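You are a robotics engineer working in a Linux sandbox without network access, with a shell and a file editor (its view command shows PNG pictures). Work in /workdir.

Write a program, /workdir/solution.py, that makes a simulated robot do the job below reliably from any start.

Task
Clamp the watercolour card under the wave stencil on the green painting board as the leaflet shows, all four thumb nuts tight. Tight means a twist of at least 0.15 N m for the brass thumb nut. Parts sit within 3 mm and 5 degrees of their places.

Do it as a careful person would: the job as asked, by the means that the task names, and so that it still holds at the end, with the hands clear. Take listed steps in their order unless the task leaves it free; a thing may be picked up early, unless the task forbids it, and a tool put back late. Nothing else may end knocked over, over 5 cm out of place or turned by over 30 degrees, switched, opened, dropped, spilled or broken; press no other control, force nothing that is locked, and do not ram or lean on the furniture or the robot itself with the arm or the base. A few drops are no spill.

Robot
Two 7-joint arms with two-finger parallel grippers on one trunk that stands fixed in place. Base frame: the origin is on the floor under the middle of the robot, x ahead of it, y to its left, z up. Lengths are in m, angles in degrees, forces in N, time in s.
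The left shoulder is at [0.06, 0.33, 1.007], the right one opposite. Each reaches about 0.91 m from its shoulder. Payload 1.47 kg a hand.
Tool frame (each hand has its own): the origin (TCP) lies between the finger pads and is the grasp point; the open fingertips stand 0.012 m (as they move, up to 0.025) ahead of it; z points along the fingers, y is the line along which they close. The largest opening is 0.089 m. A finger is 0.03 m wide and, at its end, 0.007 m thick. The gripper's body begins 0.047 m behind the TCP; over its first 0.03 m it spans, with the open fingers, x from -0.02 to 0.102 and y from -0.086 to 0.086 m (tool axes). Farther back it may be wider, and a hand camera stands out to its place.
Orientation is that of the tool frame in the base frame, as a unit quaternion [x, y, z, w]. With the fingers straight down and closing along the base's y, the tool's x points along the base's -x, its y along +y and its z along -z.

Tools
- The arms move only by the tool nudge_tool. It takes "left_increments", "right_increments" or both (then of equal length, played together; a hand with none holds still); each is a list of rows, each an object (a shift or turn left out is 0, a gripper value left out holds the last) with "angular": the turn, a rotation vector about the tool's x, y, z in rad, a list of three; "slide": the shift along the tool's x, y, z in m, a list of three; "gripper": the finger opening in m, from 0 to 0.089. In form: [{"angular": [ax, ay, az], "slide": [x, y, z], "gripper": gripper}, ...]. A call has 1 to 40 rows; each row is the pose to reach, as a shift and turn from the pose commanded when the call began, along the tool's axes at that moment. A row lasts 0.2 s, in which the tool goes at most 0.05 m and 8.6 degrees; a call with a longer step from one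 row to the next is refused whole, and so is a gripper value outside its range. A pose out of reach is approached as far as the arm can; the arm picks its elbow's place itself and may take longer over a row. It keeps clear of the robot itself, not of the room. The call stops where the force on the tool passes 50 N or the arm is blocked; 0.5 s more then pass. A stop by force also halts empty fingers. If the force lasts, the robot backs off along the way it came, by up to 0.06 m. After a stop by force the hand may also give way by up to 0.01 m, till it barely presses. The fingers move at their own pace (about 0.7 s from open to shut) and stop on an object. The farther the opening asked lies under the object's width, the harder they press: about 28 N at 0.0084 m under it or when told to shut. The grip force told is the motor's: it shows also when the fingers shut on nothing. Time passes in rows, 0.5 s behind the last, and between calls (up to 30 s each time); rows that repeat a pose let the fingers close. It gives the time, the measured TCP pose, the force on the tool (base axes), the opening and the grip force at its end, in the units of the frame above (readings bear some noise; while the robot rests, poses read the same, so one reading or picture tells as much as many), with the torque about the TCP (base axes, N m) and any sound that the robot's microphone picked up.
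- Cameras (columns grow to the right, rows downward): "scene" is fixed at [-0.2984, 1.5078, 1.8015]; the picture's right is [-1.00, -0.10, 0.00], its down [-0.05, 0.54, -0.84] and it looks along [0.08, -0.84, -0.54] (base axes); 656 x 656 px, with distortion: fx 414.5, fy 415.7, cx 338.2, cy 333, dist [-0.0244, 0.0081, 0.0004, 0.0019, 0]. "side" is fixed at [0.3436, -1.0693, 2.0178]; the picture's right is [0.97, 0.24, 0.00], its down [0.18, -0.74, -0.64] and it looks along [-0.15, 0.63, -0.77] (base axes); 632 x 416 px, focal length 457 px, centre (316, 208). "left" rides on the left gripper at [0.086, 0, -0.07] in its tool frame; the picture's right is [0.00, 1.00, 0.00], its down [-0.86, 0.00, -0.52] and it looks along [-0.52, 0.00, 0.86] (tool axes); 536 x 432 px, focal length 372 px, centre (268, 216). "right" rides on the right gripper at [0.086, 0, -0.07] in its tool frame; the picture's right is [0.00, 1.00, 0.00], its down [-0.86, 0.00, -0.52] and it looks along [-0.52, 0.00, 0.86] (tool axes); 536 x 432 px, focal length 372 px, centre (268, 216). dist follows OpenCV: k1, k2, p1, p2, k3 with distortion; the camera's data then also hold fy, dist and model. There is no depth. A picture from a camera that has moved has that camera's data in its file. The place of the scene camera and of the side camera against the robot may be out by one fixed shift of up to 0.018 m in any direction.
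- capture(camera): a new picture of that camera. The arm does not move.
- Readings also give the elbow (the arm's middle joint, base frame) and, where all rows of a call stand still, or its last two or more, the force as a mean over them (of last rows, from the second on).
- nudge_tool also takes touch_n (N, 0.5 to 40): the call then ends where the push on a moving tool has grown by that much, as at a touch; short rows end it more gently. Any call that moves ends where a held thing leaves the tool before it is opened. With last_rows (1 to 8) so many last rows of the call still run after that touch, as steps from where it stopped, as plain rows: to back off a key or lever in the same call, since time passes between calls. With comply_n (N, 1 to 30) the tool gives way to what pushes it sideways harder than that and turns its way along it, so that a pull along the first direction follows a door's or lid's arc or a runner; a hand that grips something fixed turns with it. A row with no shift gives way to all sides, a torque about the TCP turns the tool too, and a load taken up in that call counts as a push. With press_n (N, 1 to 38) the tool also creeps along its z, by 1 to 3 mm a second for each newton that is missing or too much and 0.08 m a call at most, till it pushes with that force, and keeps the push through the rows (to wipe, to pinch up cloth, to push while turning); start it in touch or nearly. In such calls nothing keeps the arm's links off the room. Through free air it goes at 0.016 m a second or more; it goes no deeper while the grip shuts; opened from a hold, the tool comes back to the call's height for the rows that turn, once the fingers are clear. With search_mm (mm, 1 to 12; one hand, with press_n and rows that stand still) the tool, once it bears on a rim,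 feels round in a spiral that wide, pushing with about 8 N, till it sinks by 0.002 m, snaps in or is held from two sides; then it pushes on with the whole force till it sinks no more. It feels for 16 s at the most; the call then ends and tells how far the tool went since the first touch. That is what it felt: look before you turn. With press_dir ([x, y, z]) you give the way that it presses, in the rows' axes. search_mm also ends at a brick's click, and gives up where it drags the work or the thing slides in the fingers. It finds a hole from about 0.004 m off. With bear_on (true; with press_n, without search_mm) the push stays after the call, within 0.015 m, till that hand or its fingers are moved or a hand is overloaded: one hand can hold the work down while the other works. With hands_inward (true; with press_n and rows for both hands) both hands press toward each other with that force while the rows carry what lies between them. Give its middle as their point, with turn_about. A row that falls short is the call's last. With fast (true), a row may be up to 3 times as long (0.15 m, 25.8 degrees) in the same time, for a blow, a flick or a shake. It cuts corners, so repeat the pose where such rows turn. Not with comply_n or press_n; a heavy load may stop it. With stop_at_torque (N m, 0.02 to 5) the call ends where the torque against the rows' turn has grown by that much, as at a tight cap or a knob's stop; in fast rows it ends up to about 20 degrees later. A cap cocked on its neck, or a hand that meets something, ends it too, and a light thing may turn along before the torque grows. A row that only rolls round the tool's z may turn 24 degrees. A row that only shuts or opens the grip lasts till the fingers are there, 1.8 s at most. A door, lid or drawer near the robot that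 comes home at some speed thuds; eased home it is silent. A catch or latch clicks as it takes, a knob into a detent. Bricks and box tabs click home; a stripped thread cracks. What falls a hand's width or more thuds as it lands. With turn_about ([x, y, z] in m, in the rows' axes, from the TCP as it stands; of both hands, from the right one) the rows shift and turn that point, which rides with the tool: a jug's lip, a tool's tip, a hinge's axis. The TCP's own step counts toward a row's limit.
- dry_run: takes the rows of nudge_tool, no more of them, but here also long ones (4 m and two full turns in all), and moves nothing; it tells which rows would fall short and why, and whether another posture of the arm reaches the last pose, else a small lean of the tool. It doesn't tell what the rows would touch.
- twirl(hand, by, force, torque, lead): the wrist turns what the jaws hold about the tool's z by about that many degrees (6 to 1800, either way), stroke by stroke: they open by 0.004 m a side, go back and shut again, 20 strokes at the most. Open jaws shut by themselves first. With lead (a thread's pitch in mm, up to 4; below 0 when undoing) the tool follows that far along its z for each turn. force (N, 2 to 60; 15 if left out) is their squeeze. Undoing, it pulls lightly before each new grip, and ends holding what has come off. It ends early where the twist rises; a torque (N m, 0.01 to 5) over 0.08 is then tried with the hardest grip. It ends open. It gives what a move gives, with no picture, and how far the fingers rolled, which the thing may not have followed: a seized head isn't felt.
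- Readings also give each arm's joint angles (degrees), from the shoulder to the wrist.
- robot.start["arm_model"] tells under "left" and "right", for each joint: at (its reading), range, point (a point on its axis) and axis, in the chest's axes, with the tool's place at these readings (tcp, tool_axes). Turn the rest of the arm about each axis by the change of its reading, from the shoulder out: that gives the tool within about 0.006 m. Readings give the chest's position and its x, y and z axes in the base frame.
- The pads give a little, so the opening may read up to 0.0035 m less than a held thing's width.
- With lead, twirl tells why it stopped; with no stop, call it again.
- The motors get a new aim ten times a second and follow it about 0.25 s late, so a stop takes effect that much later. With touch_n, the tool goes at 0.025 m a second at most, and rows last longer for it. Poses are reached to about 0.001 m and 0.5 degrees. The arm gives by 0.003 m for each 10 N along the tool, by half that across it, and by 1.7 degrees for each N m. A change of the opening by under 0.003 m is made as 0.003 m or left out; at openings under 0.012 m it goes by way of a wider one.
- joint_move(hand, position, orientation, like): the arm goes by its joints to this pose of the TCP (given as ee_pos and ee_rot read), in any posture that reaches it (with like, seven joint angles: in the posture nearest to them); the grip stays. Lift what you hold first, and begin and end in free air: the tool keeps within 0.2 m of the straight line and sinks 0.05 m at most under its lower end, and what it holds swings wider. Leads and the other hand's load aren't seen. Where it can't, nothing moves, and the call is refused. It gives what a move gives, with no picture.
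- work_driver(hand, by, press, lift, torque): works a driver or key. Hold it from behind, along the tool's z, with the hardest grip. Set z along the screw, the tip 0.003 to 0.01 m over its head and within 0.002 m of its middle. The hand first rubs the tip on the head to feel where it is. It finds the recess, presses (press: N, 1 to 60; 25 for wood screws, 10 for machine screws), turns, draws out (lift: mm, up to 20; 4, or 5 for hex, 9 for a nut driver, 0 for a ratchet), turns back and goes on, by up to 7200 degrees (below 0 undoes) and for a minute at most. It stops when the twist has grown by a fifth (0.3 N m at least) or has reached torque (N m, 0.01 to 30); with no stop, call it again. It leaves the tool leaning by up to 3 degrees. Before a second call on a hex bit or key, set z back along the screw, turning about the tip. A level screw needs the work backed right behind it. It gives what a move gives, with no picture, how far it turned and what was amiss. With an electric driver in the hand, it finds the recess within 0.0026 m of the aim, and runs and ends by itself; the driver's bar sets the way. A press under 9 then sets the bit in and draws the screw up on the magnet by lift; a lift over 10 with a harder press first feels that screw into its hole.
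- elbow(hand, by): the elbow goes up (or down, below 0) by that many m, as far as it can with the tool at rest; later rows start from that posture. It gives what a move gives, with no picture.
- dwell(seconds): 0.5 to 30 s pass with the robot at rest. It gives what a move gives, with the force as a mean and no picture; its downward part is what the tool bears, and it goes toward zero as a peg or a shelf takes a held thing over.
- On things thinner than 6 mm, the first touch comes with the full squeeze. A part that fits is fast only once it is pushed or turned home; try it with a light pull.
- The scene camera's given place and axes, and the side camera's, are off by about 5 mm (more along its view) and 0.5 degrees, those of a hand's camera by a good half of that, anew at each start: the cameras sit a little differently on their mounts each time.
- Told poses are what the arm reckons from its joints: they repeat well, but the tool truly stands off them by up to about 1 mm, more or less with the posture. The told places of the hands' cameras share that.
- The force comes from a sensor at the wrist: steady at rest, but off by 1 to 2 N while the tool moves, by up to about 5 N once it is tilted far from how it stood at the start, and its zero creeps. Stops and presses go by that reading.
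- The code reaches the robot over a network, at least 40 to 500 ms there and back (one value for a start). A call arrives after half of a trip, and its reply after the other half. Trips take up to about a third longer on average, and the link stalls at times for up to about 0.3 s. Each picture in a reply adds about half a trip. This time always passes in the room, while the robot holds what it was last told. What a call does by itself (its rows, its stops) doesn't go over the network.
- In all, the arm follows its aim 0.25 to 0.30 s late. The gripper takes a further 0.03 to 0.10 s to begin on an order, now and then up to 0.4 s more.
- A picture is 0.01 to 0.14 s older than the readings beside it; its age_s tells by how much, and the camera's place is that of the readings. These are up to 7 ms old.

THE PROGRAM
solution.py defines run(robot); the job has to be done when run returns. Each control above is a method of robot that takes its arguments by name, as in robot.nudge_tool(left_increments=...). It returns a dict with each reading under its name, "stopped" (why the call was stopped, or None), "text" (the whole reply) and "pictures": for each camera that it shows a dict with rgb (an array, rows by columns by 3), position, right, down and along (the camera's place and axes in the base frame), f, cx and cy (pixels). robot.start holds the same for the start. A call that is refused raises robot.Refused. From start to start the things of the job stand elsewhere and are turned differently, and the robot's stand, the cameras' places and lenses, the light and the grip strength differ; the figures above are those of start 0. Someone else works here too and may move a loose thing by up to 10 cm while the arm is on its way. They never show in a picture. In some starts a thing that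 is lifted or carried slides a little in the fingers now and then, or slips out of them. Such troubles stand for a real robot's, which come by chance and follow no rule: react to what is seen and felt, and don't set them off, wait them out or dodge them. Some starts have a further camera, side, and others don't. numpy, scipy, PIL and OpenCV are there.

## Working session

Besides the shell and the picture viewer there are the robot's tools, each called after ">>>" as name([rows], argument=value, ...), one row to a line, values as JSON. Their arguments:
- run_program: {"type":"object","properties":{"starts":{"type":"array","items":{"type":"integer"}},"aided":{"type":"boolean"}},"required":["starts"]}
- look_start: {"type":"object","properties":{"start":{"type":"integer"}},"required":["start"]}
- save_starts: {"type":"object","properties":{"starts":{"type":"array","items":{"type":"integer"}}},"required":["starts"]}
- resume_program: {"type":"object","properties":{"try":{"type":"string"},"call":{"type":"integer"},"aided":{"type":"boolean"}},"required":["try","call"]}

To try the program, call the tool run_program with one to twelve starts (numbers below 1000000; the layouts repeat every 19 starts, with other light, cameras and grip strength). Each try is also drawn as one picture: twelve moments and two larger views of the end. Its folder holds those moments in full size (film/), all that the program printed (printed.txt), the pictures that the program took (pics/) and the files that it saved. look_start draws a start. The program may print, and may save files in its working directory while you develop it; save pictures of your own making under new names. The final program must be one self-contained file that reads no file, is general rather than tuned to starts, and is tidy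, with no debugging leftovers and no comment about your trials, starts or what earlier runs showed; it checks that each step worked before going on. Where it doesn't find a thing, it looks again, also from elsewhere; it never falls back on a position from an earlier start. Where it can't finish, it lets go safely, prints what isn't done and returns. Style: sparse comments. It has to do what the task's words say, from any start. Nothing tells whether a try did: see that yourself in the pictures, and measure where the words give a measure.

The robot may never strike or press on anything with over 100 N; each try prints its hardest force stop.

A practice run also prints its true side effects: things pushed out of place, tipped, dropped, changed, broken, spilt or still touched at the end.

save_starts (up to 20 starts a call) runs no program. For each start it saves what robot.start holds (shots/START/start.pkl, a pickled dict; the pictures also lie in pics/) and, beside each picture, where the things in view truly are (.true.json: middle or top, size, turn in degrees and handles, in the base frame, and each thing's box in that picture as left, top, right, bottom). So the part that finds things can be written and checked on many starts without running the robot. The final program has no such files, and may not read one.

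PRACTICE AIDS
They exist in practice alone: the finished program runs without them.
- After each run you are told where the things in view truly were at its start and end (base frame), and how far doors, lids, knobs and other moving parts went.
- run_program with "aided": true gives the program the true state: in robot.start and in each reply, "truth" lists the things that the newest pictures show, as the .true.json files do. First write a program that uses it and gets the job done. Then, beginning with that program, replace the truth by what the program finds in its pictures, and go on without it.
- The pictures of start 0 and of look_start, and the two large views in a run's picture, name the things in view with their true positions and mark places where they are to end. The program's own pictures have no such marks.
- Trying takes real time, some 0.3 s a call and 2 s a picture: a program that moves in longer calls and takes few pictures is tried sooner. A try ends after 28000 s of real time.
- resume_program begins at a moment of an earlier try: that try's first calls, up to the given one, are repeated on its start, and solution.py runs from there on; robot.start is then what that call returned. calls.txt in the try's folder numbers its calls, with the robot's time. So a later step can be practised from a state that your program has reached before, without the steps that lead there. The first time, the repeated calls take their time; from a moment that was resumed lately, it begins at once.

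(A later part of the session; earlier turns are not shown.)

View /workdir/view/sym2.png

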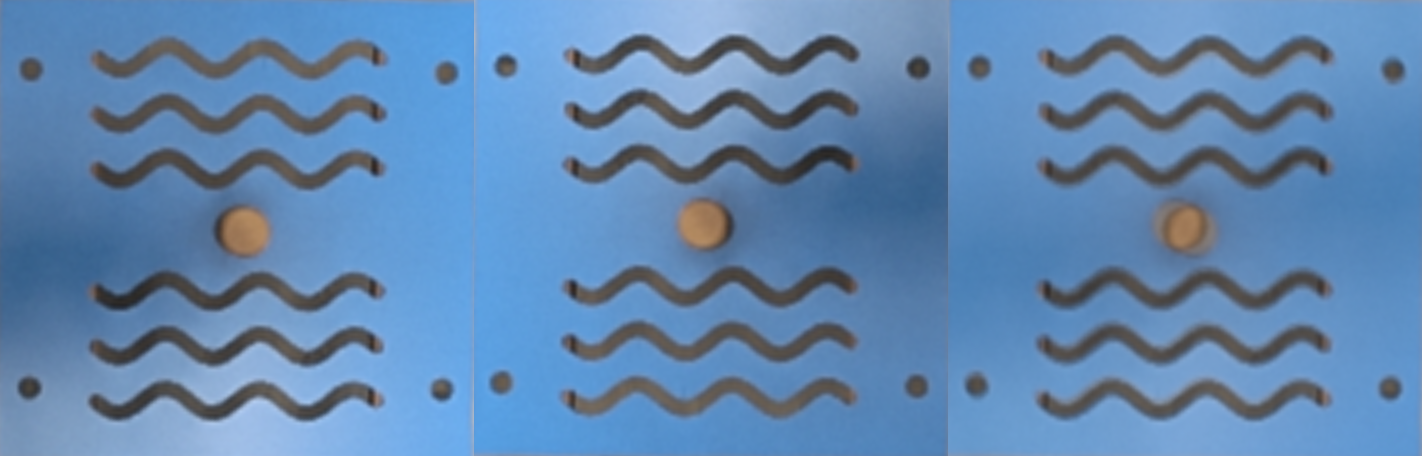

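View /workdir/view/m052.png

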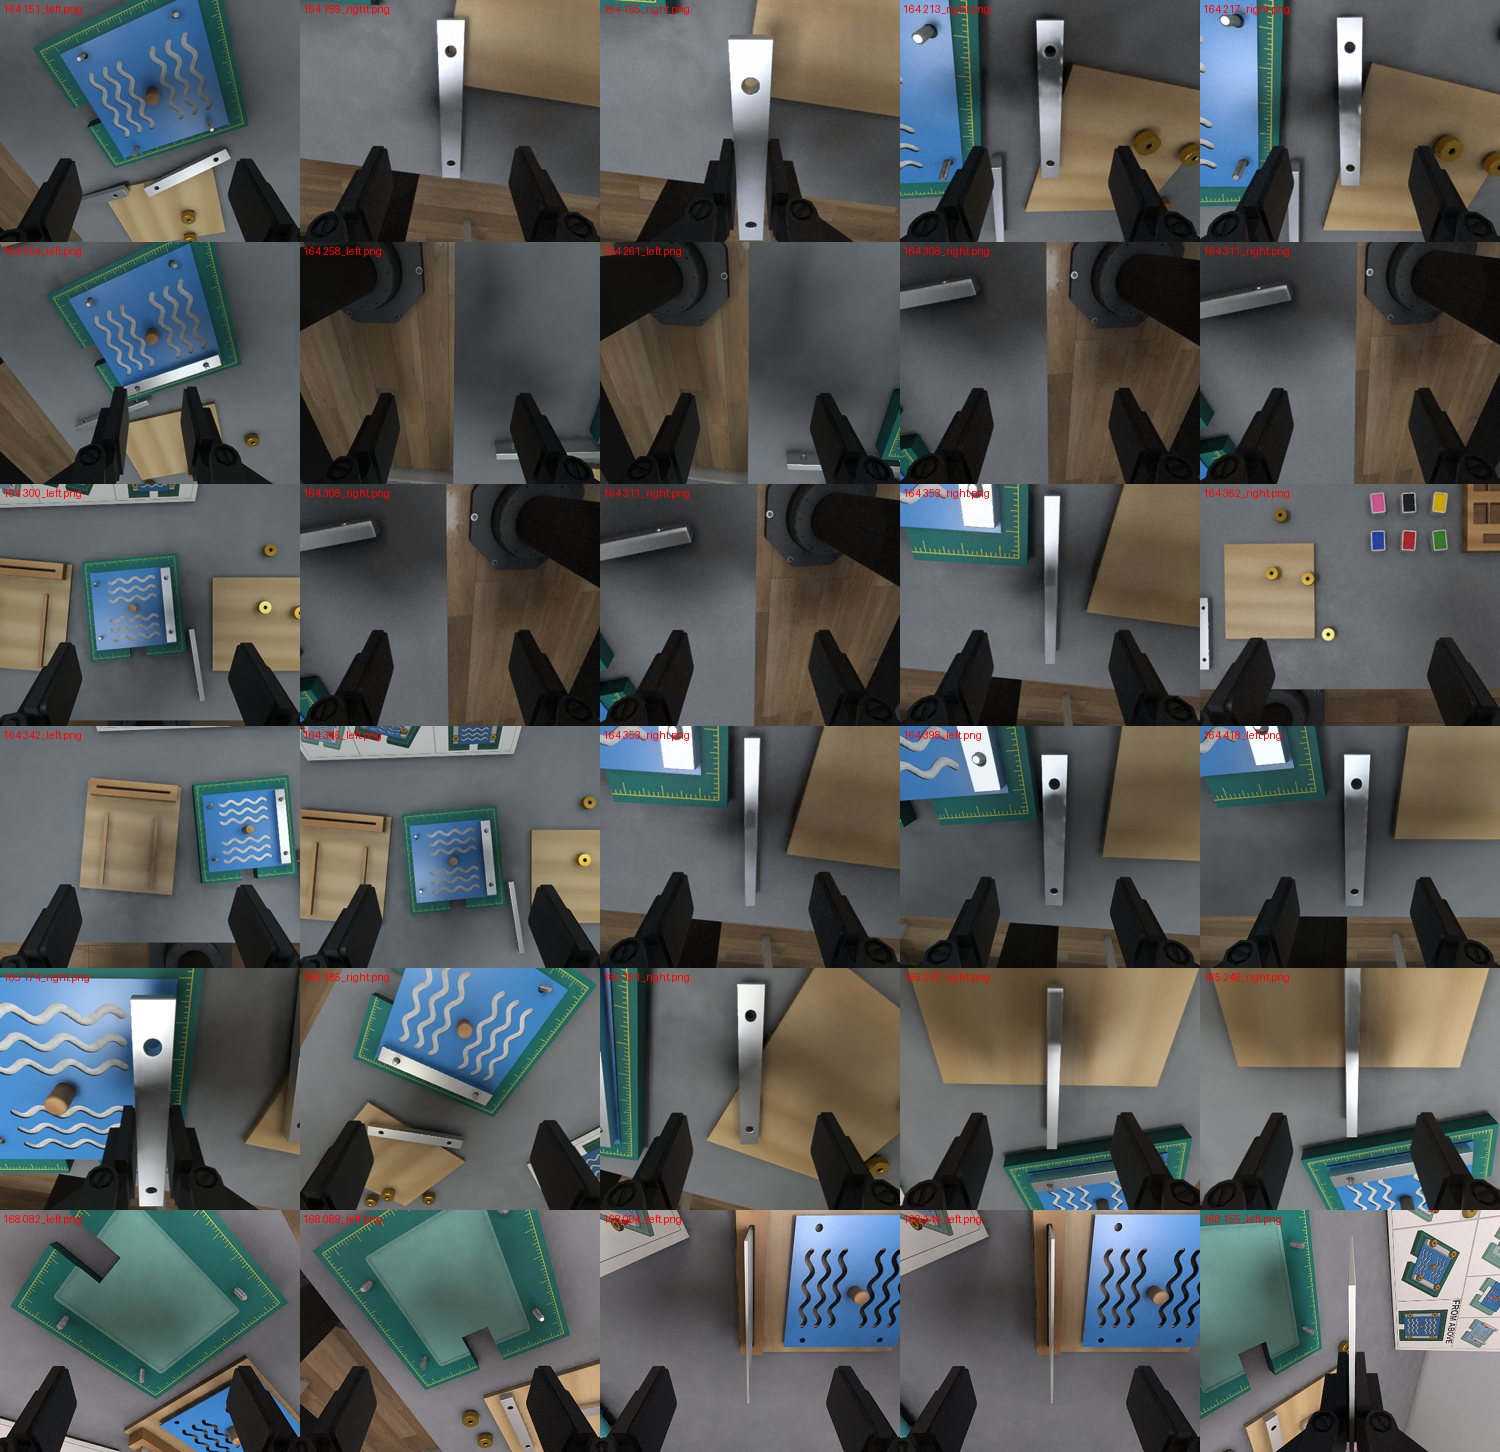

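View /workdir/view/m052b.png

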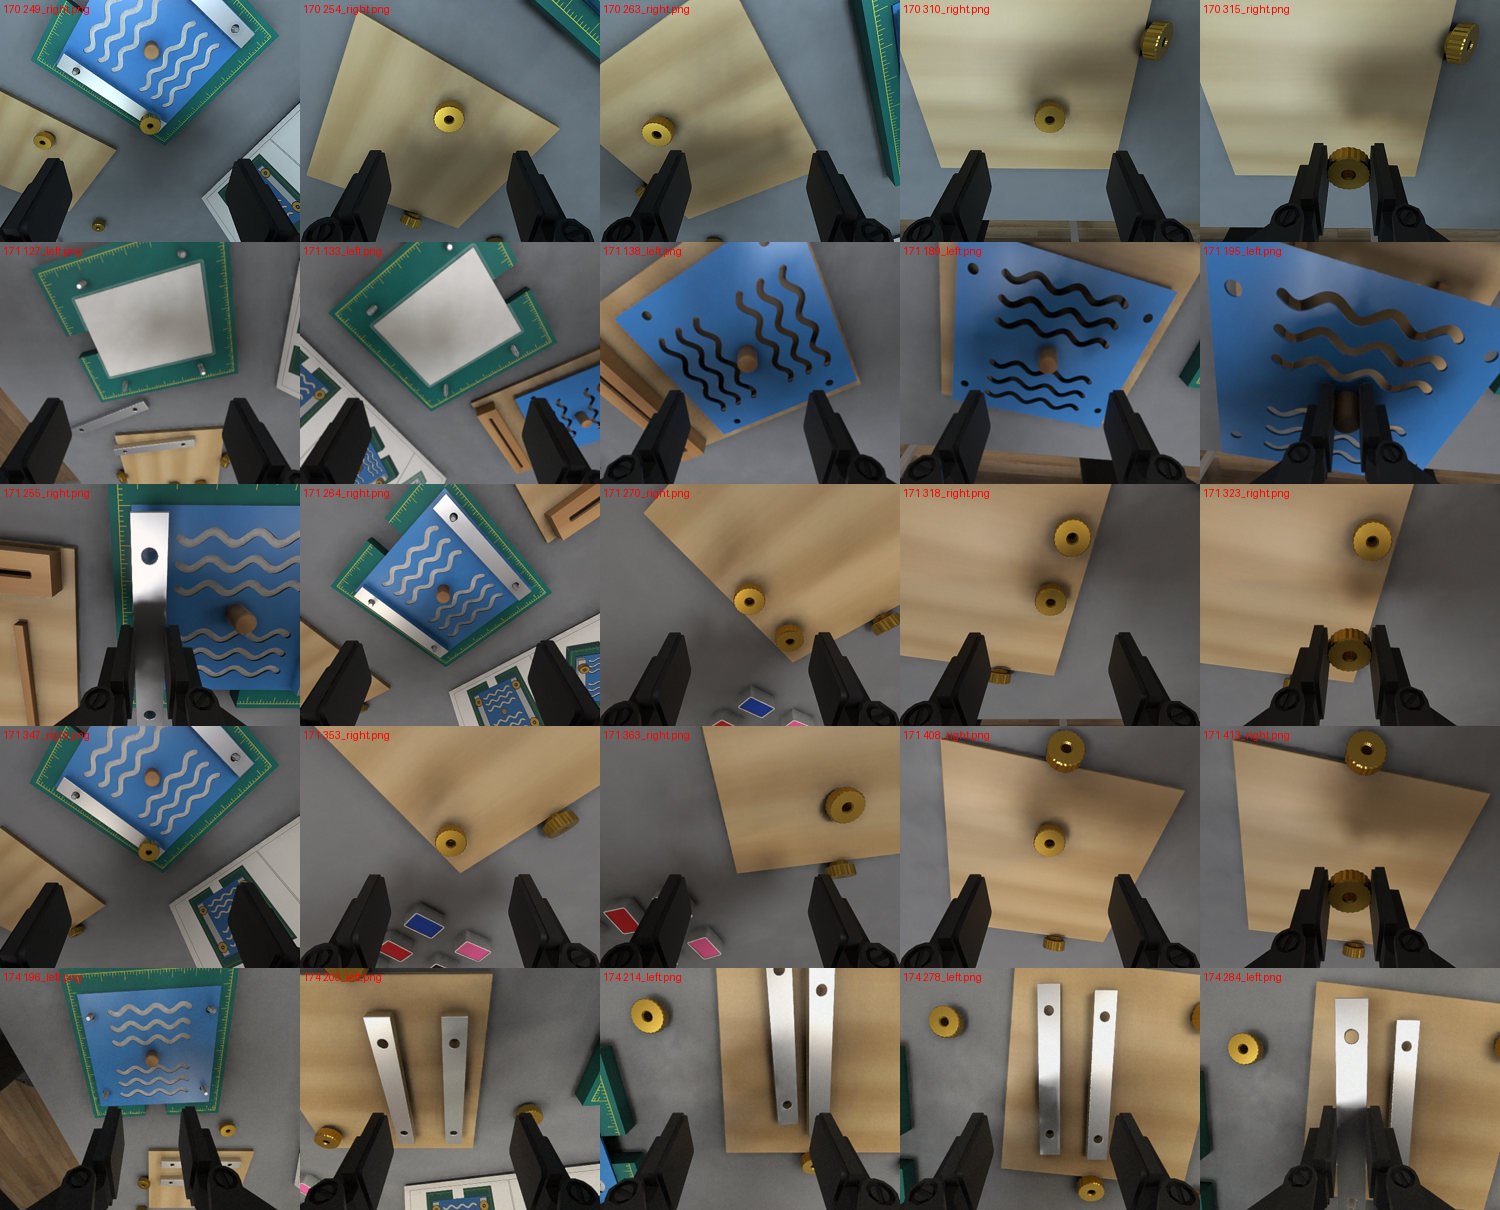

